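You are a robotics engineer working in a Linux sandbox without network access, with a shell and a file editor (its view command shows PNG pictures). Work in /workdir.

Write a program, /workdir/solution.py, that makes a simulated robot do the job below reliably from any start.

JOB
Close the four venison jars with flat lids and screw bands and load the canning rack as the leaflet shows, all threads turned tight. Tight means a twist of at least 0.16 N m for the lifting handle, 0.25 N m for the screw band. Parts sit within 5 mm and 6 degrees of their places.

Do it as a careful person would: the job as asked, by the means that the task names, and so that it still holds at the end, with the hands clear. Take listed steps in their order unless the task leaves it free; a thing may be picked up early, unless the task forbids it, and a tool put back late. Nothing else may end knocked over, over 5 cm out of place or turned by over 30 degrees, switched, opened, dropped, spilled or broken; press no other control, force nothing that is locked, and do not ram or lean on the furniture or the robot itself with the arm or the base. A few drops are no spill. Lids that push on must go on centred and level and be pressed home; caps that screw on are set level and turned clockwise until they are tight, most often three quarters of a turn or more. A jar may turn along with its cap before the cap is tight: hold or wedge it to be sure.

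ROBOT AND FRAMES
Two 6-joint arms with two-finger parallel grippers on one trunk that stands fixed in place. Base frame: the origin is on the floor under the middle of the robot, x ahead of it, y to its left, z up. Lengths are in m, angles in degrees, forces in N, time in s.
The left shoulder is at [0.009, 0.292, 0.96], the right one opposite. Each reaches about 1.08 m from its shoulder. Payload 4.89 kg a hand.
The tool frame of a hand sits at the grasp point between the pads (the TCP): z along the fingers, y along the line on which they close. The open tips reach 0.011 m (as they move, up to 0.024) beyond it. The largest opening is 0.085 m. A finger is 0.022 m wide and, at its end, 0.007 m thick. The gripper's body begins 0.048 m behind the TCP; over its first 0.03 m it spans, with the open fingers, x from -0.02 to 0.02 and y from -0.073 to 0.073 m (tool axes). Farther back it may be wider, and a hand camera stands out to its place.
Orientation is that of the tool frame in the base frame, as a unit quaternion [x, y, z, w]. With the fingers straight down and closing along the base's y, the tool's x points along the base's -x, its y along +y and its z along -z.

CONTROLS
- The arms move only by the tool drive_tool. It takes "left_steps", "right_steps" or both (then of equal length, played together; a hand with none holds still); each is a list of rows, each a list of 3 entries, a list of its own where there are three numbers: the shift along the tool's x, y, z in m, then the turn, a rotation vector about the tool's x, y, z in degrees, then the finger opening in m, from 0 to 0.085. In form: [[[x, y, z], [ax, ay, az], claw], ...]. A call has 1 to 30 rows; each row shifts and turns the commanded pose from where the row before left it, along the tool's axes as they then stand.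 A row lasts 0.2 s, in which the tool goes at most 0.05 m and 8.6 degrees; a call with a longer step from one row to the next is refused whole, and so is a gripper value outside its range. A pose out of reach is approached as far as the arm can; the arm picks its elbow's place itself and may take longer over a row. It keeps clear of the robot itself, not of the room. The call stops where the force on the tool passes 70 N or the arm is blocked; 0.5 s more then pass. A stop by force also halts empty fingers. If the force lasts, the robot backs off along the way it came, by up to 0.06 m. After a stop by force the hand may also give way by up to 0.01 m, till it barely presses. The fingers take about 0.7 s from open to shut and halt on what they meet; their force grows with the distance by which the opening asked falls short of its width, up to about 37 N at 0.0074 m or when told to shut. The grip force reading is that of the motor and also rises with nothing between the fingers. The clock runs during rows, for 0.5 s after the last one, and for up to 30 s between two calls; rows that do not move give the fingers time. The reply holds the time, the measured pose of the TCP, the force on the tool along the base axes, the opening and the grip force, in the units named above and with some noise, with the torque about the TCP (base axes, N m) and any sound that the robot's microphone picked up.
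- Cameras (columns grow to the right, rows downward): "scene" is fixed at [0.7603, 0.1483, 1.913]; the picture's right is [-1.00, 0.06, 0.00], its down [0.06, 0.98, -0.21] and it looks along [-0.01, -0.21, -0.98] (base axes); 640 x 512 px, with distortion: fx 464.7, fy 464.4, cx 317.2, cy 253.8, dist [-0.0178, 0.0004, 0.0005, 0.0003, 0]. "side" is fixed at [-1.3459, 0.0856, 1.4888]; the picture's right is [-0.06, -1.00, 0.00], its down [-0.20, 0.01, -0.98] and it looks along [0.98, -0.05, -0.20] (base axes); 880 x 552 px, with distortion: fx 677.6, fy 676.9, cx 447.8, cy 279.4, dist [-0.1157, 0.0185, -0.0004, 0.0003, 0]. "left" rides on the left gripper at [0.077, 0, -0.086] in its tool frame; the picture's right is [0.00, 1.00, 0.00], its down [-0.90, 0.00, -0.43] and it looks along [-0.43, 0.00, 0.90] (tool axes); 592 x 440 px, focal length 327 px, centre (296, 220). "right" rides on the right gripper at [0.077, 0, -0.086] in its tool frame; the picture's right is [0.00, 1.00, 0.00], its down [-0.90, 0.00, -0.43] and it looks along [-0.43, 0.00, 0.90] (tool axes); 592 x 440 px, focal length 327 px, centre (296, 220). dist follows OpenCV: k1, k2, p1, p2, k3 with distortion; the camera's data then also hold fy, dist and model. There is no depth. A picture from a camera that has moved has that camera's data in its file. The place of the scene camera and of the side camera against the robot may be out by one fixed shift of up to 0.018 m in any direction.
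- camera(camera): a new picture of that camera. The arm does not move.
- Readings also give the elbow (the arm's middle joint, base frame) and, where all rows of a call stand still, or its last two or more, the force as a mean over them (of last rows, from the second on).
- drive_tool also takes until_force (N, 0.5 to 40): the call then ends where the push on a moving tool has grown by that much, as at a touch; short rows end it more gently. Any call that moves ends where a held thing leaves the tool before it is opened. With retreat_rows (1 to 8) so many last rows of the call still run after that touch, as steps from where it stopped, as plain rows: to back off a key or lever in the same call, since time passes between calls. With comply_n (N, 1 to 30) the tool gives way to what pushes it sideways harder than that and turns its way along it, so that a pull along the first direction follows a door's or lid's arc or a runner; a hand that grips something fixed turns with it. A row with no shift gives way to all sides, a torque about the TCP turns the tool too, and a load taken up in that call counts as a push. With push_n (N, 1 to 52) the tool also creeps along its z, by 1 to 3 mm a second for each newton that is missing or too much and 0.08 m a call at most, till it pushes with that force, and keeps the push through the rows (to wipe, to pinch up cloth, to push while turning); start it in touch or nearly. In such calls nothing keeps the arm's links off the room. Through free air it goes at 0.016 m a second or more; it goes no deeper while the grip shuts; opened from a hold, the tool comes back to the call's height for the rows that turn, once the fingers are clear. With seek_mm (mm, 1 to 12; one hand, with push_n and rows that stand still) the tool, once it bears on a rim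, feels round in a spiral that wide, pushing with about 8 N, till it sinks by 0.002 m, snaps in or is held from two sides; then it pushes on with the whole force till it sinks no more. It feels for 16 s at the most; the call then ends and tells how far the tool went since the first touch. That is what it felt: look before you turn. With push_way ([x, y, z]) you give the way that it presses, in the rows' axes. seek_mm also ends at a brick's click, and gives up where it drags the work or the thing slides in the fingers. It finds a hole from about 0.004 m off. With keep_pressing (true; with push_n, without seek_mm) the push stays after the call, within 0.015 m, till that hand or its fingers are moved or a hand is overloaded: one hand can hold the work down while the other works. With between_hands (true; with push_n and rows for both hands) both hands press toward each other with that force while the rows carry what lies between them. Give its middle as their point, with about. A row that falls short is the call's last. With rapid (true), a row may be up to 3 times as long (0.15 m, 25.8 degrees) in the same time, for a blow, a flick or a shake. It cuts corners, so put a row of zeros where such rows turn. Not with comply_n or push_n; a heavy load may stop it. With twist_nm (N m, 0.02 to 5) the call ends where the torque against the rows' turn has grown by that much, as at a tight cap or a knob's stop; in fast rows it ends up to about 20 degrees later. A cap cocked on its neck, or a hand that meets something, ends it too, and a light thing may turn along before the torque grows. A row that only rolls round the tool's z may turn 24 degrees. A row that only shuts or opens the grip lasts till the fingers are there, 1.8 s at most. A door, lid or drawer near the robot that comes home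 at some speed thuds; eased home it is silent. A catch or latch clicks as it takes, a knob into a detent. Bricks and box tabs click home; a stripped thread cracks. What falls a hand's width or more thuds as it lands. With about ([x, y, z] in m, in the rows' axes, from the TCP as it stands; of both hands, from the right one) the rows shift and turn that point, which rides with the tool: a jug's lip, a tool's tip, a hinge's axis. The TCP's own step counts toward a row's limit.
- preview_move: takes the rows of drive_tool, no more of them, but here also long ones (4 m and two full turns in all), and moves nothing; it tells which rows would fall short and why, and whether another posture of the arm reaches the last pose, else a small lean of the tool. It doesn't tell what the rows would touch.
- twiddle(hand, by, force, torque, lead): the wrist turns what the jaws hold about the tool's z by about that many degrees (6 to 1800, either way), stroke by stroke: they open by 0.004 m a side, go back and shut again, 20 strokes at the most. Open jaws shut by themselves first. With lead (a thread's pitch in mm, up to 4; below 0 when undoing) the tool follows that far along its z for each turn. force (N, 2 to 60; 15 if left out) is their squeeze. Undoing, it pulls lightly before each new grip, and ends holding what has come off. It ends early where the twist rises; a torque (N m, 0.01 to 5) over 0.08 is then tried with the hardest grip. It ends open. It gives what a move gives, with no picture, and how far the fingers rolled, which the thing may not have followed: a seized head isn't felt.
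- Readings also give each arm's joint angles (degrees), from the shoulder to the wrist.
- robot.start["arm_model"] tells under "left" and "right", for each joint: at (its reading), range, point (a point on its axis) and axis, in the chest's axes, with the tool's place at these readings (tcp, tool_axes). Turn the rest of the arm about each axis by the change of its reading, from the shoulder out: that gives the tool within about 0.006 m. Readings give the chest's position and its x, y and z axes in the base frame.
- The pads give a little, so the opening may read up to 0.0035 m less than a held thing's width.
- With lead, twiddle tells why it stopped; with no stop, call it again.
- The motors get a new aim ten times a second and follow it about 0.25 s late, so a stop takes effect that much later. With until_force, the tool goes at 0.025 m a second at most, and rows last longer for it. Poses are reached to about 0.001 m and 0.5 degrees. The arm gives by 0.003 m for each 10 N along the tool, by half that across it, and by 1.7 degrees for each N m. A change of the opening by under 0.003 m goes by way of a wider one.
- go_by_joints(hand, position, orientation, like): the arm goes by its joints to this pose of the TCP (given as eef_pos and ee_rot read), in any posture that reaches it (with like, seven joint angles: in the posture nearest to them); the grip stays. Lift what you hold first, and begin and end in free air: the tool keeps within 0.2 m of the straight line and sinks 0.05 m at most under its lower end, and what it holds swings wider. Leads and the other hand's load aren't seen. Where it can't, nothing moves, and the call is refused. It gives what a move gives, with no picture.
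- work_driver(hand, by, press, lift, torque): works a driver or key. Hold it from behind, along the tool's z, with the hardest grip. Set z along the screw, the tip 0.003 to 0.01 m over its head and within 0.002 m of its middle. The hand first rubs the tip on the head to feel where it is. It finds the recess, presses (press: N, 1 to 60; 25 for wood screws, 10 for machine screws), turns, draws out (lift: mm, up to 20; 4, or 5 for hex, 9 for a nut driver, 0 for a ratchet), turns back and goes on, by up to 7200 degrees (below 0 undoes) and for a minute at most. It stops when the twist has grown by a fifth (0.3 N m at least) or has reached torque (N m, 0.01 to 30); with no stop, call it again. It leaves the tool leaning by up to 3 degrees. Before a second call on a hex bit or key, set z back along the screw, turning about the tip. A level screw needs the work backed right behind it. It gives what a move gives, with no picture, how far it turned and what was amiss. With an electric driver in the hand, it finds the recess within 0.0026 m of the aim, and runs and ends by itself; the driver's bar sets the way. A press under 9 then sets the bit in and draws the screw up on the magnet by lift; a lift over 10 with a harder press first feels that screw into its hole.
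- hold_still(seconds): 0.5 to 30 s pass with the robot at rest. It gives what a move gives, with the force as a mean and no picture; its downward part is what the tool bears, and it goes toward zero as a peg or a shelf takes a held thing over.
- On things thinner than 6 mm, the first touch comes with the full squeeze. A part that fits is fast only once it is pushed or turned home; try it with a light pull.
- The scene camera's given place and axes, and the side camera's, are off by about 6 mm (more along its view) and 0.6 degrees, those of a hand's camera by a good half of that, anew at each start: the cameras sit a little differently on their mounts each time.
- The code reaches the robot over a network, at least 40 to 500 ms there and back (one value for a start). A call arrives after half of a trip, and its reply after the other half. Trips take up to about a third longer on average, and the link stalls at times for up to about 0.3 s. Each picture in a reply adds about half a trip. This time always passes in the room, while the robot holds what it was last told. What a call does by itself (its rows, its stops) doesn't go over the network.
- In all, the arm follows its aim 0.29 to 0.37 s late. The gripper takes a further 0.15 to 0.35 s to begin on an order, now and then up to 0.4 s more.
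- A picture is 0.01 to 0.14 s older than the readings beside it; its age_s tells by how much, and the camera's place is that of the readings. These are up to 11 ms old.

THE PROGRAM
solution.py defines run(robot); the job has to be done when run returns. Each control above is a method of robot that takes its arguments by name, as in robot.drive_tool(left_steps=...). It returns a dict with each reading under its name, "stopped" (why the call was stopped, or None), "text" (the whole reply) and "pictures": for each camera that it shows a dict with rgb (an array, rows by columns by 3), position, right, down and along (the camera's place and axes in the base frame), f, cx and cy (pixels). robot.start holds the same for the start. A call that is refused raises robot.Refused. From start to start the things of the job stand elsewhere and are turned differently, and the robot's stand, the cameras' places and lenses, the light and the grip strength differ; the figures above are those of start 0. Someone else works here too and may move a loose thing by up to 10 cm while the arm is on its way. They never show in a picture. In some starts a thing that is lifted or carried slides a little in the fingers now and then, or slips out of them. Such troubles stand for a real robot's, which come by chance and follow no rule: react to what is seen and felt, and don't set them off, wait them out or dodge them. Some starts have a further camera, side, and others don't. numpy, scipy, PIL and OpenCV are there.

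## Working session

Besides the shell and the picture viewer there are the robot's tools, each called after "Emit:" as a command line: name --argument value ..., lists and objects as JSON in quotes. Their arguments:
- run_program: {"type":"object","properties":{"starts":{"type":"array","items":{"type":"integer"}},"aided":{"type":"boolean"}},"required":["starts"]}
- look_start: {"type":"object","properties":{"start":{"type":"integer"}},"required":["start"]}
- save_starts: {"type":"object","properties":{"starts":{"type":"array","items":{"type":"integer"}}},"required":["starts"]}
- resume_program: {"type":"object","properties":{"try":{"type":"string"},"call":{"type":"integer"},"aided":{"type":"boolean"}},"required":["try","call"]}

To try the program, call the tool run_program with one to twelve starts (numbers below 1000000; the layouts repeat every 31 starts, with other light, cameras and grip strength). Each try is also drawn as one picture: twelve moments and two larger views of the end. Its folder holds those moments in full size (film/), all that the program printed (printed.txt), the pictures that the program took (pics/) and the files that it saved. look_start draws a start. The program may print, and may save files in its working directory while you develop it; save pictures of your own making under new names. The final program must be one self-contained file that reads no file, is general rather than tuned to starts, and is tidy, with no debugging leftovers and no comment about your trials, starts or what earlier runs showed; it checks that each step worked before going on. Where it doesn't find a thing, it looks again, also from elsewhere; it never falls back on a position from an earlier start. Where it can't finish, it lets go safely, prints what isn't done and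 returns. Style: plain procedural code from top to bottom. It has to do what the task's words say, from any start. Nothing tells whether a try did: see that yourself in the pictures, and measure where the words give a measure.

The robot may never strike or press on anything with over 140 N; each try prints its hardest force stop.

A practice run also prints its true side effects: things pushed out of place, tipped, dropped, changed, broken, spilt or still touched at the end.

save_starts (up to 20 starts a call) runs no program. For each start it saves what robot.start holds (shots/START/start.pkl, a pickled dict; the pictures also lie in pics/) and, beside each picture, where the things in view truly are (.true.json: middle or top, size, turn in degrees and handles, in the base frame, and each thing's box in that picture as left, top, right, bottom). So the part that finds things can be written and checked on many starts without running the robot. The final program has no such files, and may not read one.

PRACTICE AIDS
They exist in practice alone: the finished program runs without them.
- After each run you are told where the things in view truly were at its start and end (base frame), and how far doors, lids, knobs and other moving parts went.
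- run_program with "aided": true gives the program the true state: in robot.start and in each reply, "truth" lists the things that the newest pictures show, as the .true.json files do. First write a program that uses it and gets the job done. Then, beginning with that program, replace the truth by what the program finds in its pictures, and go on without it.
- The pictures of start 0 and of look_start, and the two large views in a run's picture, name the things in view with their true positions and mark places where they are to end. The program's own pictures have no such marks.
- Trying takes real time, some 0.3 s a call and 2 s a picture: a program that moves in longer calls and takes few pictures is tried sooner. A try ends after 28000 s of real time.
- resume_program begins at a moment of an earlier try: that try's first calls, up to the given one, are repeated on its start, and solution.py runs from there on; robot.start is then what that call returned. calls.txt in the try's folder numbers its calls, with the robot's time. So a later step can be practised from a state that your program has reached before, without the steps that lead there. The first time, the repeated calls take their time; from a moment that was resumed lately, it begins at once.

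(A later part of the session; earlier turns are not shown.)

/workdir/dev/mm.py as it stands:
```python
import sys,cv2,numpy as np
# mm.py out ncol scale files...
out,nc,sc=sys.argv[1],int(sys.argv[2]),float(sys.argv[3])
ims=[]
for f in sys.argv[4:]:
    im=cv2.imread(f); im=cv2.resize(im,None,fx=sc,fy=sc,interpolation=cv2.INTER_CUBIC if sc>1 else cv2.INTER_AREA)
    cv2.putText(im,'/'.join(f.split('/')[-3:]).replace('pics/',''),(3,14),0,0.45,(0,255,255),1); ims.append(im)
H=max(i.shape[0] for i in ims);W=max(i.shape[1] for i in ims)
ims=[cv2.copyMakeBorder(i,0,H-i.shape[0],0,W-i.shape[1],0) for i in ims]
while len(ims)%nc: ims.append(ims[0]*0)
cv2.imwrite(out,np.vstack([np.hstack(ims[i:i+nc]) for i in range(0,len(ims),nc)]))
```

```bash
cd /workdir; cat dev/f/9_dev.py dev/f/x_drop.py; cat dev/off.py dev/summ.py dev/mkr.py dev/ed.py
```

```text
# ---- development hooks
import pickle as _pk, time as _tm, functools as _ft, sys as _sys
np.set_printoptions(precision=4, suppress=True, linewidth=200)
_D = {"n": 0, "t0": _tm.time(), "truth": [], "f": open("log.txt", "w")}
def _log(*a):
    print(f"[{bot['now']['t']} {_tm.time()-_D['t0']:.0f}]", *a, file=_D["f"], flush=True)
def print(*a, _p=print, **k):
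    if "file" not in k: _log("PRINT", *a); a = (f"[{bot['now']['t']}]",) + a
    _p(*a, **k)
def _err(p):
    c = [t for t in _D["truth"] if t["name"].endswith(p["kind"])]
    if not c: return ""
    t = min(c, key=lambda t: np.linalg.norm(t["centre"] - p["at"]))
    return f" err {((p['at']-t['centre'])*1000).round(1)} ttilt {t['tilt']}"
def _fmt(p):
    if not p: return "None"
    return f"{p['kind']} {p['at']} az {azimuth(-p['axes'][:,2]):.0f} tilt {np.degrees(np.arccos(np.clip(p['axes'][2,2],-1,1))):.1f} e {p.get('edges',0):.2f} c {p.get('colour',0):.2f}" + _err(p)
def _fault(k): return k
class _R:
    def __init__(s, r): s.r = r; s.Refused = r.Refused; s.start = r.start
    def camera(s, camera):
        r = s.r.camera(camera=camera); _D["n"] += 1; _D["truth"] = r.get("truth") or []
        pic = dict(r["pictures"][camera]); rgb = pic.pop("rgb")
        tag = _sys._getframe(2).f_code.co_name
        if tag == "peer": tag = _sys._getframe(3).f_code.co_name
        name = f"v{_D['n']:03d}_{camera}_{tag.replace('_','')}"
        cv2.imwrite(name + ".png", rgb[:, :, ::-1])
        st = {k: v for k, v in bot.items() if k not in ("robot", "now")}
        _pk.dump({"pic": pic, "truth": r.get("truth"), "bot": st, "r": {k: v for k, v in bot["now"].items() if k not in ("pictures", "arm_model")}}, open(name + ".pkl", "wb"))
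        _log("look", name); _D["calls"] = _D.get("calls", 0) + 1
        return r
    def drive_tool(s, **k):
        k = _fault(k)
        r = s.r.drive_tool(**k); h = "left" if "left_steps" in k else "right"; _D["calls"] = _D.get("calls", 0) + 1
        snd = [l for l in r["text"].split("\n") if "sound" in l or "hear" in l or "microphone" in l]
        if snd: _log("SOUND", snd)
        o = {a: b for a, b in k.items() if not a.endswith("steps")}
        if o and _sys._getframe(2).f_code.co_name != "move" or r["stopped"]:
            print(f"[{r['t']}]   #{_D['calls']} {_sys._getframe(2).f_code.co_name}<{_sys._getframe(3).f_code.co_name}", h, o, r[h + "_eef_pos"], "F", r[h + "_wrist_force"], "M", r[h + "_moment"], "w", r[h + "_grip_width"], (r["stopped"] or "")[11:70], file=_D["f"], flush=True)
        return r
def _wrap(name, after):
    f = globals()[name]
    def g(*a, **k):
        r = f(*a, **k); after(r, *a, **k); return r
    globals()[name] = g
_wrap("spot_again", lambda r, v, p, *a: _log("  again", p["kind"], "->", _fmt(r), "" if not r else f"moved {((r['at']-p['at'])*1000).round(1)}"))
_wrap("check_load", lambda r, s, v: _log("  load", _fmt(load(s)[0]), "tool", (bot["held"][s]["at"] * 1000).round(1)))
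_wrap("scan", lambda r, *a: [_log("  scan", _fmt(p)) for p in r])
_wrap("calibrate", lambda r, s: _log("calibrate", r, _fmt(bot["rack"]), bot["mount"][s]))
_wrap("grip", lambda r, s, c: _log("  grip", c, width(s), bot["now"][s + "_gripper_force"]) if c == 0 else 0)
def _st(): _pk.dump({"bot": {k: v for k, v in bot.items() if k not in ("robot", "now")}}, open(f"s{_D['calls']:04d}.pkl", "wb"))
_wrap("next_step", lambda r: _st() or _log(f"STEP #{_D['calls']}", r[0], r[3], bot["stage"], "loose", "".join(sorted(p["kind"][:2] for p in bot["loose"]))))
_run = run
def run(robot):
    _run(_R(robot))

# ---- fault injection (development only)
_F = {}
def _fault(k):
    h = "left" if "left_steps" in k else "right"; held = bot["held"][h]; rows = k[h + "_steps"]
    if "rng" not in _F:
        g = _F["rng"] = np.random.default_rng(int(abs(bot["now"]["left_eef_pos"][0] * 1e4) + abs(bot["now"]["right_eef_pos"][1] * 1e6)) + _SEED)
        _F["plan"] = {kind: [int(g.integers(n)), g.uniform(0.04, 0.14) if g.random() < 0.6 else g.uniform(0.14, 0.3)] for kind, n in _KINDS}
        _log("plan", _F["plan"])
    if not held or held["kind"] not in _F["plan"] or len(k) > 1: return k
    nth, far = _F["plan"][held["kind"]]
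    if held["kind"] != "handle" and bot["stage"].index(min(bot["stage"])) < nth: return k
    for i, r in enumerate(rows):
        held["way"] = held.get("way", 0) + np.linalg.norm(r[0])
        if held["way"] > far:
            del _F["plan"][held["kind"]]; _log("FAULT", held["kind"], round(far, 3), pose(h)[0])
            w = min(width(h) + 0.008, 0.085)
            return {h + "_steps": rows[:i] + [[r[0], r[1], w]] + [[[0, 0, 0], [0, 0, 0], w]] * 4 + [[[0, 0, 0], [0, 0, 0], 0.0]] * 7}
    return k
_SEED = 0
_KINDS = (("jar", 4), ("lid", 4), ("band", 4), ("handle", 1))
"""offline helpers for dev-hook pickles"""
import sys, pickle, glob, cv2, numpy as np, importlib
sys.path.insert(0, '/workdir/dev')
import core as C
np.set_printoptions(precision=4, suppress=True, linewidth=200)
class Fake:
    def __init__(s, pic): s.pic = pic
    def camera(s, camera): return {"pictures": {camera: s.pic}}
def get(run, n):
    f = glob.glob(f'/workdir/runs/{run}*/v{n:03d}_*.pkl')[0] if isinstance(n, int) else n
    d = pickle.load(open(f, 'rb')); rgb = cv2.imread(f[:-4] + '.png')[:, :, ::-1]
    C.bot.clear(); C.bot.update(d['bot']); C.bot['now'] = d['r']; C.bot['robot'] = Fake({**d['pic'], 'rgb': rgb})
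    cam = f.split('/')[-1].split('_')[1]
    v = C.look(cam); v['rgb'] = rgb.copy(); v['truth'] = d['truth']; v['cam'] = cam; v['file'] = f
    return v
def draw(v, parts, s=2, mask=True):
    im = cv2.resize(v['rgb'][:, :, ::-1], None, fx=s, fy=s, interpolation=cv2.INTER_CUBIC)
    if mask:
        m = cv2.resize(v['free'], None, fx=s, fy=s, interpolation=cv2.INTER_NEAREST) < .5
        im[m] = (im[m] * 0.6 + np.array([60, 0, 0])).astype(np.uint8)
    for p in parts:
        sh = C.outline(p['kind'], (v['eye'] - p['at']) @ p['axes'])
        px = C.project(v, p['at'] + sh @ p['axes'].T)
        at, n, w, sh = C.find_edges(v, px, 1)
        for q, ww, ss in zip(px.mean(1), w, sh):
            if ss: cv2.circle(im, (int((q[0] + .5) * s), int((q[1] + .5) * s)), 1, (0, 255, 0) if ww > .35 else (0, 0, 255), -1)
    return im
def fmt(p):
    if not p: return 'None'
    return f"{p['kind']} {p['at']} az {C.azimuth(-p['axes'][:,2]):.0f} tilt {np.degrees(np.arccos(np.clip(p['axes'][2,2],-1,1))):.1f} e {p.get('edges',0):.2f} c {p.get('colour',0):.2f}"
import sys,re,glob
for r in sys.argv[1:]:
  for d in sorted(glob.glob(f'/workdir/runs/{r}*')):
    L=open(d+'/log.txt').read().split('\n'); print('==',d.split('/')[-1], L[-2][:60])
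    for i,l in enumerate(L):
        if 'STEP' in l: step=l
        if 'PRINT' in l and 'Done' not in l: print('  ',l[:110],'|',step.split('STEP')[1][:40] if 'step' in dir() else '')
        elif '-> None' in l or 'calibrate False' in l: print('  ',L[i-1].split('look')[-1],l[:80])
"""mkr.py state.pkl experiment.py : dev build + embedded state + experiment(robot)"""
import sys,pickle,base64,subprocess
st=pickle.load(open(sys.argv[1],'rb'))['bot']
subprocess.run(['bash','/workdir/dev/build.sh'])
s=open('/workdir/solution.py').read()
s+=f'''
import base64 as _b
_ST={base64.b64encode(pickle.dumps(st))!r}
def run(robot):
    bot.update(_pk.loads(_b.b64decode(_ST))); bot.update(robot=_R(robot), now=robot.start); _D["calls"]=0
    if "left_eef_pos" not in robot.start: bot["now"]=robot.hold_still(seconds=0.5)
    experiment(robot)
'''+open(sys.argv[2]).read()
open('/workdir/solution.py','w').write(s)
def sub(f,a,b):
    f='/workdir/dev/f/'+f
    s=open(f).read(); assert s.count(a)==1,(f,a,s.count(a)); open(f,'w').write(s.replace(a,b))
```

```bash
cd /workdir; for s in 16 17 18; do echo "=== $s"; grep -n "FAULT\|PRINT\|plan" runs/027_start$s/log.txt | head -14; done; echo; awk '/FAULT lid/{f=1} f' runs/027_start17/log.txt | head -90 | cut -c1-220
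```

```text
=== 16
1:[0.0 0] plan {'jar': [3, 0.15709010828318876], 'lid': [0, 0.11751796109890164], 'band': [3, 0.17045622624182627], 'handle': [0, 0.22268951610307935]}
105:[411.5 655] FAULT jar 0.157 [0.6335 0.3879 1.1075]
107:[415.7 659] PRINT While loading a jar: the jar slipped out of the fingers.
134:[516.8 782] FAULT lid 0.118 [ 0.8342 -0.0992  1.0067]
136:[521.2 784] PRINT While laying a lid: the lid slipped out of the fingers.
193:[714.5 973] PRINT While laying a lid: the right arm met something on its way.
195:[717.0 974] PRINT While freeing the right hand: the right arm met something on its way.
197:[719.3 976] PRINT While freeing the right hand: the right arm met something on its way.
199:[721.5 977] PRINT While freeing the right hand: the right arm met something on its way.
210:[773.0 1067] PRINT While laying a lid: the right arm met something on its way.
231:[875.0 1257] PRINT While laying a lid: the right arm met something on its way.
252:[983.3 1452] PRINT While laying a lid: the right arm met something on its way.
272:[1083.9 1618] PRINT While laying a lid: the right arm met something on its way.
293:[1191.2 1821] PRINT While laying a lid: the right arm met something on its way.
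=== 17
1:[0.0 0] plan {'jar': [3, 0.09525586294232086], 'lid': [0, 0.1321272745933299], 'band': [1, 0.2674496791211289], 'handle': [0, 0.13304674702774186]}
101:[414.3 670] FAULT jar 0.095 [0.6511 0.2915 1.0439]
102:[418.6 674] PRINT While loading a jar: the jar slipped out of the fingers.
110:[446.7 723] PRINT While loading a jar: a jar is no longer where it was.
136:[548.5 824] FAULT lid 0.132 [ 0.81   -0.2327  1.0087]
137:[552.9 827] PRINT While laying a lid: the lid slipped out of the fingers.
205:[813.4 1168] PRINT While laying a lid: the right arm met something on its way.
229:[931.4 1392] PRINT While laying a lid: the right arm met something on its way.
254:[1041.9 1584] PRINT While laying a lid: the right arm met something on its way.
278:[1161.5 1825] PRINT While laying a lid: the right arm met something on its way.
302:[1271.0 2015] PRINT While laying a lid: the right arm met something on its way.
326:[1380.8 2236] PRINT While laying a lid: the right arm met something on its way.
349:[1492.8 2458] PRINT While laying a lid: the right arm met something on its way.
374:[1609.7 2654] PRINT While laying a lid: the right arm met something on its way.
=== 18
1:[0.0 0] plan {'jar': [3, 0.16393719884913505], 'lid': [2, 0.07585322121564103], 'band': [0, 0.1672098772030596], 'handle': [0, 0.07891854517593305]}
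104:[416.1 672] PRINT While loading a jar: the jar slipped out of the fingers.
115:[460.3 735] FAULT jar 0.164 [0.4232 0.223  1.1054]
117:[464.6 738] PRINT While loading a jar: the jar slipped out of the fingers.
173:[660.0 928] FAULT lid 0.076 [ 0.8655 -0.2656  1.0091]
174:[663.9 930] PRINT While laying a lid: the lid slipped out of the fingers.
231:[877.7 1285] PRINT While laying a lid: the right arm met something on its way.
276:[1039.2 1558] PRINT While laying a lid: the right arm met something on its way.
321:[1209.7 1877] PRINT While laying a lid: the right arm met something on its way.
366:[1370.8 2195] PRINT While laying a lid: the right arm met something on its way.
411:[1528.2 2502] PRINT While laying a lid: the right arm met something on its way.
456:[1693.2 2767] PRINT While laying a lid: the right arm met something on its way.
501:[1861.6 3007] PRINT While laying a lid: the right arm met something on its way.
545:[2024.9 3262] PRINT While laying a lid: the right arm met something on its way.

[548.5 824] FAULT lid 0.132 [ 0.81   -0.2327  1.0087]
[552.9 827] PRINT While laying a lid: the lid slipped out of the fingers.
[559.0 832] look v056_right_survey
[560.9 833] look v057_right_survey
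[560.9 856]   scan lid [ 0.8855 -0.1722  0.9314] az 33 tilt 1.2 e 0.74 c 1.00 err [-0.5 -0.2 -0.6] ttilt 0
[560.9 856]   scan lid [ 0.8997 -0.2948  0.9316] az -38 tilt 1.4 e 0.69 c 1.00 err [-0.3  0.2 -0.4] ttilt 0
[560.9 856]   scan lid [ 0.9539 -0.225   0.9311] az -16 tilt 1.2 e 0.69 c 1.00 err [-0.1 -0.  -0.9] ttilt 0
[560.9 862]   scan band [ 0.7343 -0.3155  0.9213] az 60 tilt 1.5 e 0.71 c 1.00 err [-0.7 -0.5 -0.7] ttilt 0
[560.9 862]   scan band [ 0.8204 -0.3728  0.9203] az 137 tilt 1.2 e 0.68 c 1.00 err [-0.6 -0.8 -1.7] ttilt 0
[560.9 862]   scan band [ 0.6654 -0.2472  0.9214] az -10 tilt 1.1 e 0.71 c 1.00 err [-0.6 -0.2 -0.6] ttilt 0
[560.9 871] STEP #236 laying a lid 0 [1, 1, 1, 1] loose babababohalilili
[596.8 886] look v058_right_pick
[596.8 886]   again lid -> lid [ 0.8854 -0.1723  0.9334] az -180 tilt 0.0 e 0.78 c 1.00 err [-0.6 -0.3  1.4] ttilt 0 moved [-0.1 -0.1  2. ]
[603.6]   #242 touch<pick right {'until_force': 6} [0.8852, -0.1714, 0.9501] F [-0.9, 0.5, 0.2] M [-0.03, -0.01, 0.01] w 0.0685 
[605.9 891] look v059_right_pick
[605.9 892]   again lid -> lid [ 0.8857 -0.1725  0.9331] az -180 tilt 0.0 e 0.74 c 1.00 err [-0.3 -0.5  1.1] ttilt 0 moved [ 0.2 -0.3 -0.3]
[608.5 893]   grip 0.0 0.0544 37.6
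[616.8 901] look v060_right_cover
[616.8 903]   load lid [ 0.6205 -0.0428  1.0542] az -97 tilt 0.7 e 0.00 c 0.00 err [-0.5  0.2  1.2] ttilt 1 tool [-6.   0.1 16. ]
[616.8 904]   again jar -> jar [ 0.6802 -0.0493  0.9663] az -180 tilt 0.0 e 0.51 c 0.95 err [ 0.2 -0.3  0.3] ttilt 0 moved [-0.5  0.1  0.1]
[625.3 910] look v061_right_insert
[625.3 912]   load lid [ 0.679  -0.049   1.0367] az -123 tilt 0.6 e 0.00 c 0.00 err [ 0.  -0.   0.7] ttilt 0 tool [-6.   0.1 16. ]
[632.8]   #261 touch<insert right {'until_force': 3} [0.6799, -0.0484, 1.0323] F [-0.3, 0.6, -0.2] M [0.0, 0.02, 0.04] w 0.0544 row 7 (right hand): the force on the tool changed by as muc
[635.5 921] look v062_right_cover
[635.5 921]   again lid -> lid [ 0.68   -0.0483  1.0121] az -180 tilt 0.0 e 0.73 c 1.00 err [ 0.  -0.3  1.1] ttilt 0 moved [-0.1  1.   0.4]
[635.5 921] STEP #264 laying a lid 1 [2, 1, 1, 1] loose babababohalili
[642.9 926] look v063_right_pick
[642.9 926]   again lid -> lid [ 0.9534 -0.225   0.9329] az -180 tilt 0.0 e 0.73 c 1.00 err [-0.6  0.   0.9] ttilt 0 moved [-0.4  0.   1.8]
[649.6]   #270 touch<pick right {'until_force': 6} [0.9514, -0.2245, 0.9495] F [-0.8, -0.3, 0.6] M [-0.02, -0.02, 0.01] w 0.0688 
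[654.3 933] look v064_right_pick
[654.3 934]   again lid -> lid [ 0.9536 -0.2252  0.9333] az -180 tilt 0.0 e 0.73 c 1.00 err [-0.4 -0.2  1.3] ttilt 0 moved [ 0.2 -0.3  0.4]
[657.0 935]   grip 0.0 0.0541 37.2
[666.1 944] look v065_right_cover
[666.1 946]   load lid [ 0.5535 -0.1029  1.0547] az 34 tilt 0.9 e 0.00 c 0.00 err [-0.5  0.1  0.7] ttilt 1 tool [-5.6 -0.  15.1]
[666.1 947]   again jar -> jar [ 0.6127 -0.1097  0.9654] az -180 tilt 0.0 e 0.51 c 0.98 err [-0.3  0.3 -0.6] ttilt 0 moved [ 0.1  1.3 -0.8]
[673.6 953] look v066_right_insert
[673.6 955]   load lid [ 0.6124 -0.1082  1.0371] az 79 tilt 0.4 e 0.00 c 0.00 err [ 0.4 -0.2  1.1] ttilt 1 tool [-5.6  0.  15.1]
[680.3]   #290 touch<insert right {'until_force': 3} [0.6121, -0.1085, 1.0286] F [-1.1, -0.1, 0.2] M [-0.05, 0.0, -0.02] w 0.0541 row 12 (right hand): the force on the tool changed by as mu
[683.0 964] look v067_right_cover
[683.0 964]   again lid -> lid [ 0.613  -0.1092  1.012 ] az -180 tilt 0.0 e 0.68 c 1.00 err [ 0.  -0.2  1. ] ttilt 0 moved [0.4 0.5 0.2]
[683.0 964] STEP #293 laying a lid 2 [2, 2, 1, 1] loose babababohali
[690.4 969] look v068_right_pick
[690.4 970]   again lid -> lid [ 0.8996 -0.2947  0.9333] az -180 tilt 0.0 e 0.75 c 1.00 err [-0.4  0.3  1.3] ttilt 0 moved [-0.1  0.1  1.6]
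[699.6]   #301 touch<pick right {'until_force': 6} [0.8978, -0.2932, 0.9506] F [0.6, 0.0, 0.0] M [0.02, -0.01, -0.03] w 0.0683 
[700.7 976] look v069_right_pick
[700.7 977]   again lid -> lid [ 0.8999 -0.2949  0.9332] az -180 tilt 0.0 e 0.73 c 1.00 err [-0.1  0.1  1.2] ttilt 0 moved [ 0.3 -0.2 -0. ]
[703.2 978]   grip 0.0 0.0543 37.6
[712.6 987] look v070_right_cover
[712.6 989]   load lid [0.5593 0.0261 1.0539] az -39 tilt 0.8 e 0.00 c 0.00 err [0.3 0.1 0.9] ttilt 0 tool [-6.1  0.1 15.9]
[712.6 989]   again jar -> jar [0.6183 0.0202 0.9657] az -180 tilt 0.0 e 0.51 c 0.96 err [ 0.3  0.2 -0.3] ttilt 0 moved [-0.8  1.4 -0.5]
[720.2 996] look v071_right_insert
[720.2 997]   load lid [0.6193 0.0195 1.0371] az 107 tilt 0.6 e 0.00 c 0.00 err [ 0.3 -0.5  1.1] ttilt 1 tool [-6.1  0.1 16. ]
[728.8]   #320 touch<insert right {'until_force': 3} [0.6166, 0.0204, 1.0311] F [-0.1, 0.7, 0.2] M [0.05, -0.02, 0.0] w 0.0543 row 10 (right hand): the force on the tool changed by as mu
[731.7 1009] look v072_right_cover
[731.7 1009]   again lid -> lid [0.6173 0.0206 1.0125] az -180 tilt 0.0 e 0.77 c 1.00 err [-0.7 -0.4  1.5] ttilt 0 moved [-1.   0.3  0.8]
[731.7 1009] STEP #323 laying a lid 3 [2, 2, 2, 1] loose babababoha
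[735.3 1012] look v073_right_survey
[737.1 1014] look v074_right_survey
[737.1 1035]   scan band [ 0.8206 -0.3727  0.922 ] az 89 tilt 1.3 e 0.67 c 1.00 err [-0.4 -0.7  0. ] ttilt 0
[757.8 1060] look v075_right_survey
[759.6 1062] look v076_right_survey
[759.6 1106]   scan band [ 0.7346 -0.3156  0.9219] az 46 tilt 1.4 e 0.68 c 1.00 err [-0.4 -0.6 -0.1] ttilt 0
[759.6 1106]   scan band [ 0.8205 -0.3721  0.9224] az 132 tilt 2.0 e 0.70 c 1.00 err [-0.5 -0.1  0.4] ttilt 0
[792.8 1132] look v077_right_survey
[794.6 1134] look v078_right_survey
[794.6 1149]   scan lid [ 0.6127 -0.1092  1.0112] az 96 tilt 1.7 e 0.72 c 1.00 err [-0.3 -0.2  0.2] ttilt 0
[794.6 1151]   scan band [ 0.7347 -0.316   0.9195] az -172 tilt 1.1 e 0.70 c 1.00 err [-0.3 -1.  -2.5] ttilt 0
[812.0 1167] look v079_right_survey
[813.4]   #338 move<travel right {} [0.6692, -0.4064, 1.1424] F [0.7, 0.8, 0.4] M [0.05, 0.04, -0.03] w 0.0684 row 3 (right hand): the arm was blocked (forearm on somethi
[813.4 1168] PRINT While laying a lid: the right arm met something on its way.
[821.5 1176] look v080_right_survey
[823.3 1178] look v081_right_survey
[823.3 1193]   scan jar [ 0.5501 -0.0428  0.9653] az -8 tilt 0.4 e 0.55 c 0.95 err [ 0.1  0.2 -0.7] ttilt 0
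[823.3 1205]   scan lid [0.6174 0.0206 1.0115] az 10 tilt 1.1 e 0.71 c 1.00 err [-0.6 -0.4  0.5] ttilt 0
[823.3 1205]   scan lid [ 0.6799 -0.0481  1.0109] az -61 tilt 1.4 e 0.72 c 1.00 err [-0.1 -0.1 -0.1] ttilt 0
[823.3 1205]   scan lid [ 0.6129 -0.1093  1.0112] az -84 tilt 1.0 e 0.72 c 1.00 err [-0.1 -0.3  0.2] ttilt 0
[823.3 1207]   scan band [ 0.7546 -0.1483  0.9206] az 127 tilt 0.7 e 0.67 c 1.00 err [ 0.6 -0.3 -1.4] ttilt 0
[823.3 1211]   scan handle [0.6783 0.0987 0.9211] az -47 tilt 89.8 e 0.57 c 1.00 err [-2.7 -2.3 -1.9] ttilt 90
[823.3 1213] STEP #343 laying a lid 3 [2, 2, 2, 1] loose babababoha
[848.1 1228] look v082_right_survey
[849.9 1231] look v083_right_survey
[849.9 1249]   scan band [ 0.8203 -0.374   0.9197] az 134 tilt 0.5 e 0.68 c 1.00 err [-0.7 -2.  -2.3] ttilt 0
[870.3 1275] look v084_right_survey
[872.1 1278] look v085_right_survey
[872.1 1298]   scan band [ 0.7341 -0.3159  0.9209] az 42 tilt 0.7 e 0.69 c 1.00 err [-0.9 -0.9 -1.1] ttilt 0
[872.1 1298]   scan band [ 0.8203 -0.3733  0.9205] az 137 tilt 1.4 e 0.69 c 1.00 err [-0.7 -1.3 -1.5] ttilt 0
[904.9 1339] look v086_right_survey
[906.7 1341] look v087_right_survey
[906.7 1346]   scan jar [ 0.5489 -0.0406  0.9628] az -88 tilt 0.7 e 0.42 c 0.82 err [-1.1  2.4 -3.2] ttilt 0
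[906.7 1357]   scan lid [ 0.6128 -0.1092  1.0114] az 119 tilt 1.2 e 0.72 c 1.00 err [-0.2 -0.2  0.4] ttilt 0
```

```bash
cd /workdir; python dev/mm.py /tmp/a.png 3 1.0 runs/027_start17/v056_right_survey.png runs/027_start17/v073_right_survey.png runs/027_start17/v075_right_survey.png $(ls runs/027_start16/v05[5-6]_*survey.png) $(ls runs/027_start18/v07[0-9]_*survey.png | head -1); grep -h "blocked" runs/027_start1[678]/log.txt | cut -c1-200 | sort -k5 | awk '{print $3,$4,$6,$7,$8,$(NF-4),$(NF-3),$(NF-2),$(NF-1),$NF}' | uniq -c | head -30; ls runs/027_start17 | grep -v "^v\|^s0"
```

```text
      1 move<travel right [0.6605, -0.3996, 1.1428] was blocked (forearm on somethi
      1 move<travel right [0.6606, -0.4026, 1.1445] was blocked (forearm on somethi
      1 move<travel right [0.6606, -0.4036, 1.1443] was blocked (forearm on somethi
      1 move<travel right [0.6609, -0.4016, 1.1426] was blocked (forearm on somethi
      1 move<travel right [0.6616, -0.3998, 1.1419] was blocked (forearm on somethi
      1 move<travel right [0.6621, -0.4017, 1.1431] was blocked (forearm on somethi
      1 move<travel right [0.6639, -0.3991, 1.1438] was blocked (forearm on somethi
      1 move<travel right [0.6648, -0.397, 1.1433] was blocked (forearm on somethi
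      1 move<travel right [0.6659, -0.3932, 1.1428] was blocked (forearm on somethi
      1 move<travel right [0.6663, -0.3945, 1.1437] was blocked (forearm on somethi
      1 move<travel right [0.6664, -0.3918, 1.1417] was blocked (forearm on somethi
      1 move<travel right [0.6664, -0.3923, 1.1417] was blocked (forearm on somethi
      1 move<travel right [0.6667, -0.3917, 1.1408] was blocked (forearm on somethi
      1 move<travel right [0.6674, -0.3935, 1.141] was blocked (forearm on somethi
      1 move<travel right [0.668, -0.4121, 1.145] was blocked; the commanded pose
      1 move<travel right [0.6681, -0.41, 1.1434] was blocked (forearm on somethi
      1 move<travel right [0.6681, -0.4108, 1.144] was blocked (forearm on somethi
      1 move<travel right [0.6692, -0.4064, 1.1424] was blocked (forearm on somethi
      1 move<travel right [0.6694, -0.4081, 1.1427] was blocked (forearm on somethi
      1 move<travel right [0.6694, -0.4094, 1.1456] was blocked (forearm on somethi
      1 move<travel right [0.6696, -0.4073, 1.1429] was blocked (forearm on somethi
      1 move<travel right [0.6697, -0.4067, 1.1428] was blocked (forearm on somethi
      1 move<travel right [0.67, -0.4092, 1.1437] was blocked (forearm on somethi
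      1 move<travel right [0.6701, -0.4098, 1.1451] was blocked (forearm on somethi
      1 move<travel right [0.6712, -0.4056, 1.144] was blocked (forearm on somethi
      1 move<travel right [0.6725, -0.4046, 1.142] was blocked (forearm on somethi
      1 move<travel right [0.674, -0.4044, 1.1443] was blocked; the commanded pose
      1 move<travel right [0.6744, -0.3996, 1.1444] was blocked (forearm on somethi
      1 move<travel right [0.6744, -0.4, 1.1414] was blocked (forearm on somethi
      1 move<travel right [0.6744, -0.4025, 1.141] was blocked (forearm on somethi
calls.txt
film
film.png
log.txt
pics
printed.txt
solution.pyls: cannot access 'runs/027_start16/v05[5-6]_*survey.png': No such file or directory
```

View /tmp/a.png

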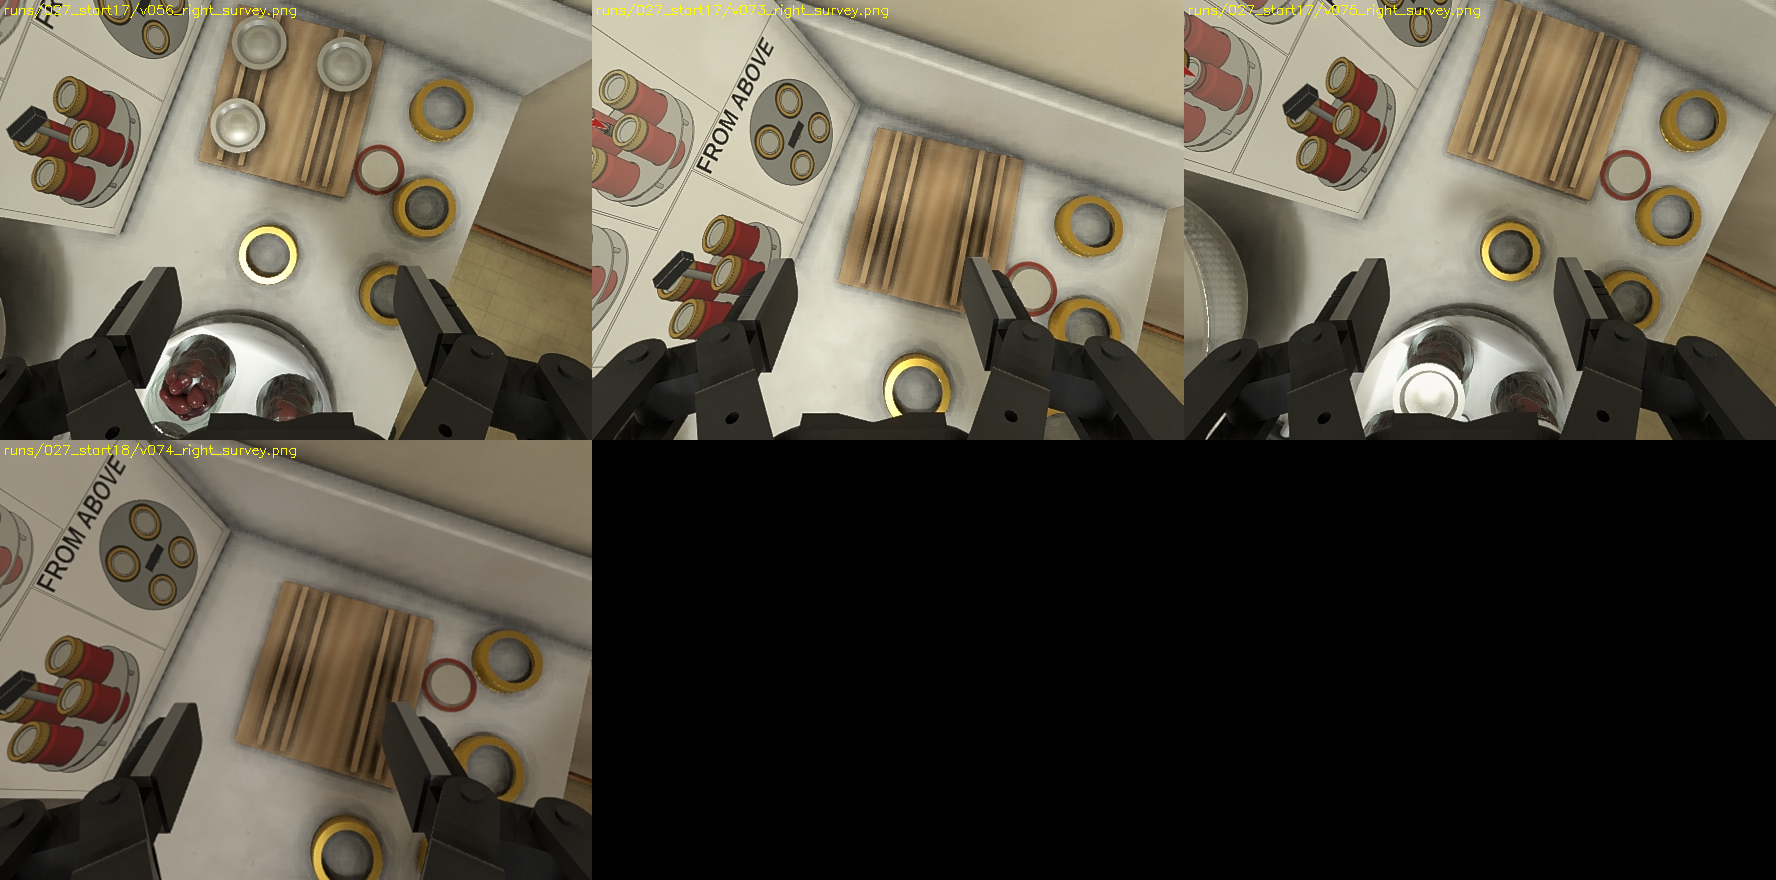

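```bash
cd /workdir; ls runs/027_start17/film; grep -n "blocked" runs/027_start17/calls.txt | head -3 | cut -c1-400; sed -n 1,12p runs/027_start17/printed.txt | cut -c1-200; echo; sed -n 170,200p runs/027_start16/log.txt | cut -c1-230; echo; grep -n "PRINT\|FAULT" runs/027_start20/log.txt | cut -c1-150 | head -12; tail -12 runs/027_start20/log.txt | cut -c1-200; grep -n "look.*tighten" runs/027_start20/log.txt | head
```

```text
00_0s.png
01_37s.png
02_160s.png
03_285s.png
04_394s.png
05_553s.png
06_905s.png
07_1302s.png
08_1652s.png
09_1978s.png
10_2445s.png
11_2767s.png
[418.6] While loading a jar: the jar slipped out of the fingers.
[446.7] While loading a jar: a jar is no longer where it was.
[552.9] While laying a lid: the lid slipped out of the fingers.
[813.4] While laying a lid: the right arm met something on its way.
[931.4] While laying a lid: the right arm met something on its way.
[1041.9] While laying a lid: the right arm met something on its way.
[1161.5] While laying a lid: the right arm met something on its way.
[1271.0] While laying a lid: the right arm met something on its way.
[1380.8] While laying a lid: the right arm met something on its way.
[1492.8] While laying a lid: the right arm met something on its way.
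[1609.7] While laying a lid: the right arm met something on its way.
[1737.0] While laying a lid: the right arm met something on its way.

[631.6 903]   again jar -> jar [ 0.643  -0.0085  0.9653] az -180 tilt 0.0 e 0.48 c 0.99 err [-0.   0.5 -0.7] ttilt 0 moved [ 0.8  1.  -0.9]
[640.3 910] look v063_right_insert
[640.3 912]   load lid [ 0.6425 -0.0079  1.0369] az 112 tilt 1.0 e 0.00 c 0.00 err [0.5 0.1 0.9] ttilt 1 tool [-4.9 -0.6 15.9]
[649.8]   #269 touch<insert right {'until_force': 3} [0.64, -0.0092, 1.031] F [-1.7, -0.8, 0.8] M [-0.02, 0.05, 0.0] w 0.054 row 10 (right hand): the force on the tool changed by as mu
[652.8 923] look v064_right_cover
[652.8 923]   again lid -> lid [ 0.643  -0.0098  1.0124] az -180 tilt 0.0 e 0.70 c 1.00 err [-0.   0.2  1.4] ttilt 0 moved [ 0.  -1.3  0.7]
[652.8 923] STEP #272 laying a lid 2 [2, 2, 1, 1] loose babababohalili
[660.5 928] look v065_right_pick
[660.5 928]   again lid -> lid [ 0.9778 -0.1207  0.9333] az -180 tilt 0.0 e 0.77 c 1.00 err [0.8 0.3 1.3] ttilt 0 moved [-0.1  0.5  2.2]
[669.9]   #280 touch<pick right {'until_force': 6} [0.9757, -0.1206, 0.9503] F [-0.5, 0.1, 0.3] M [-0.01, -0.02, -0.02] w 0.0687 
[674.6 936] look v066_right_pick
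[674.6 937]   again lid -> lid [ 0.9784 -0.1208  0.9335] az -180 tilt 0.0 e 0.75 c 1.00 err [1.4 0.2 1.5] ttilt 0 moved [ 0.6 -0.1  0.2]
[677.4 938]   grip 0.0 0.0535 33.6
[686.9 947] look v067_right_cover
[686.9 949]   load lid [0.5779 0.1217 1.0539] az 40 tilt 0.8 e 0.00 c 0.00 err [0.9 0.7 0.9] ttilt 1 tool [-6.1 -0.5 15.9]
[686.9 950]   again jar -> jar [0.6368 0.1215 0.9661] az -180 tilt 0.0 e 0.52 c 0.95 err [0.8 0.5 0.1] ttilt 0 moved [-0.4  1.  -0.1]
[694.7 956] look v068_right_insert
[694.7 959]   load lid [0.6365 0.1214 1.0361] az 49 tilt 0.2 e 0.00 c 0.00 err [0.5 0.4 1.1] ttilt 1 tool [-6.1 -0.5 15.9]
[701.7]   #300 touch<insert right {'until_force': 3} [0.6339, 0.1211, 1.0294] F [1.0, 1.2, 0.8] M [-0.02, -0.02, -0.02] w 0.0535 row 12 (right hand): the force on the tool changed by as mu
[704.5 967] look v069_right_cover
[704.5 967]   again lid -> lid [0.6357 0.1215 1.0126] az -180 tilt 0.0 e 0.76 c 1.00 err [0.7 0.5 1.6] ttilt 0 moved [-1.1 -0.   1. ]
[704.5 967] STEP #303 laying a lid 3 [2, 2, 2, 1] loose babababohali
[714.5]   #306 move<travel right {} [0.841, -0.2002, 1.0786] F [-0.8, -0.1, 0.0] M [0.0, -0.01, 0.02] w 0.0683 row 5 (right hand): the arm was blocked (forearm on somethi
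[714.5 973] PRINT While laying a lid: the right arm met something on its way.
[717.0]   #308 move<release right {} [0.8382, -0.2044, 1.0862] F [0.3, 0.5, 0.1] M [-0.02, 0.01, -0.05] w 0.0808 row 3 (right hand): the arm was blocked; the commanded pose
[717.0 974] PRINT While freeing the right hand: the right arm met something on its way.
[719.3]   #310 move<release right {} [0.8354, -0.2076, 1.0937] F [0.2, -0.5, 0.2] M [-0.02, -0.01, 0.01] w 0.0852 row 3 (right hand): the arm was blocked; the commanded pose
[719.3 976] PRINT While freeing the right hand: the right arm met something on its way.
[721.5]   #312 move<release right {} [0.8291, -0.2178, 1.1099] F [-0.1, 0.8, 0.5] M [-0.03, 0.0, -0.01] w 0.0852 row 3 (right hand): the arm was blocked; the commanded pose
[721.5 977] PRINT While freeing the right hand: the right arm met something on its way.
[729.5 983] look v070_right_survey

92:[351.2 569] FAULT jar 0.046 [0.5389 0.4745 0.9944]
93:[355.3 572] PRINT While loading a jar: the jar slipped out of the fingers.
123:[473.4 731] PRINT While loading a jar: a jar is no longer where it was.
134:[514.8 780] PRINT While loading a jar: a jar is no longer where it was.
203:[782.5 1044] FAULT lid 0.051 [ 0.8726 -0.0899  0.963 ]
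204:[786.8 1047] PRINT While laying a lid: the lid slipped out of the fingers.
314:[1256.2 1623] FAULT band 0.07 [ 0.7625 -0.1676  0.9927]
315:[1260.3 1626] PRINT While screwing a band on: the band slipped out of the fingers.
377:[1555.0 2010] PRINT While tightening a band: the band is not to be seen on its jar.
387:[1575.1 2050] PRINT While tightening a band: the band is not to be seen on its jar.
397:[1598.2 2088] PRINT While tightening a band: the band is not to be seen on its jar.
407:[1619.8 2134] PRINT While tightening a band: the band is not to be seen on its jar.
[1841.5 2563]   scan handle [0.6565 0.2531 0.9215] az -45 tilt 91.0 e 0.55 c 1.00 err [-2.5 -1.9 -1.5] ttilt 90
[1841.5 2565] STEP #879 tightening a band 3 [4, 4, 4, 3] loose boha
[1855.0 2571] look v163_right_tightenband
[1855.0 2572]   again band -> None 
[1855.0 2572] PRINT While tightening a band: the band is not to be seen on its jar.
[1859.6 2574] look v164_right_survey
[1861.2 2576] look v165_right_survey
[1861.2 2589]   scan band [0.5642 0.051  1.0064] az 145 tilt 0.7 e 0.67 c 1.00 err [ 0.2  0.  -1.6] ttilt 0
[1861.2 2589]   scan band [0.6347 0.1111 1.0065] az -173 tilt 0.6 e 0.67 c 1.00 err [ 0.7  0.1 -1.5] ttilt 0
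[1861.2 2589]   scan band [0.5729 0.1825 1.0069] az 159 tilt 1.3 e 0.65 c 0.95 err [-0.1  0.5 -1.1] ttilt 0
[1861.2 2594]   scan handle [0.6565 0.2532 0.9216] az -45 tilt 91.0 e 0.55 c 1.00 err [-2.5 -1.8 -1.4] ttilt 90
[1883.5 2605] PRINT Not done: tightening a band and what follows it.
343:[1399.5 1810] look v118_right_tightenband
354:[1451.4 1882] look v119_right_tightenband
364:[1503.9 1954] look v120_right_tightenband
375:[1555.0 2010] look v121_right_tightenband
385:[1575.1 2050] look v124_right_tightenband
395:[1598.2 2087] look v127_right_tightenband
405:[1619.8 2134] look v130_right_tightenband
415:[1640.6 2178] look v133_right_tightenband
425:[1663.0 2216] look v136_right_tightenband
435:[1684.2 2248] look v139_right_tightenband
```

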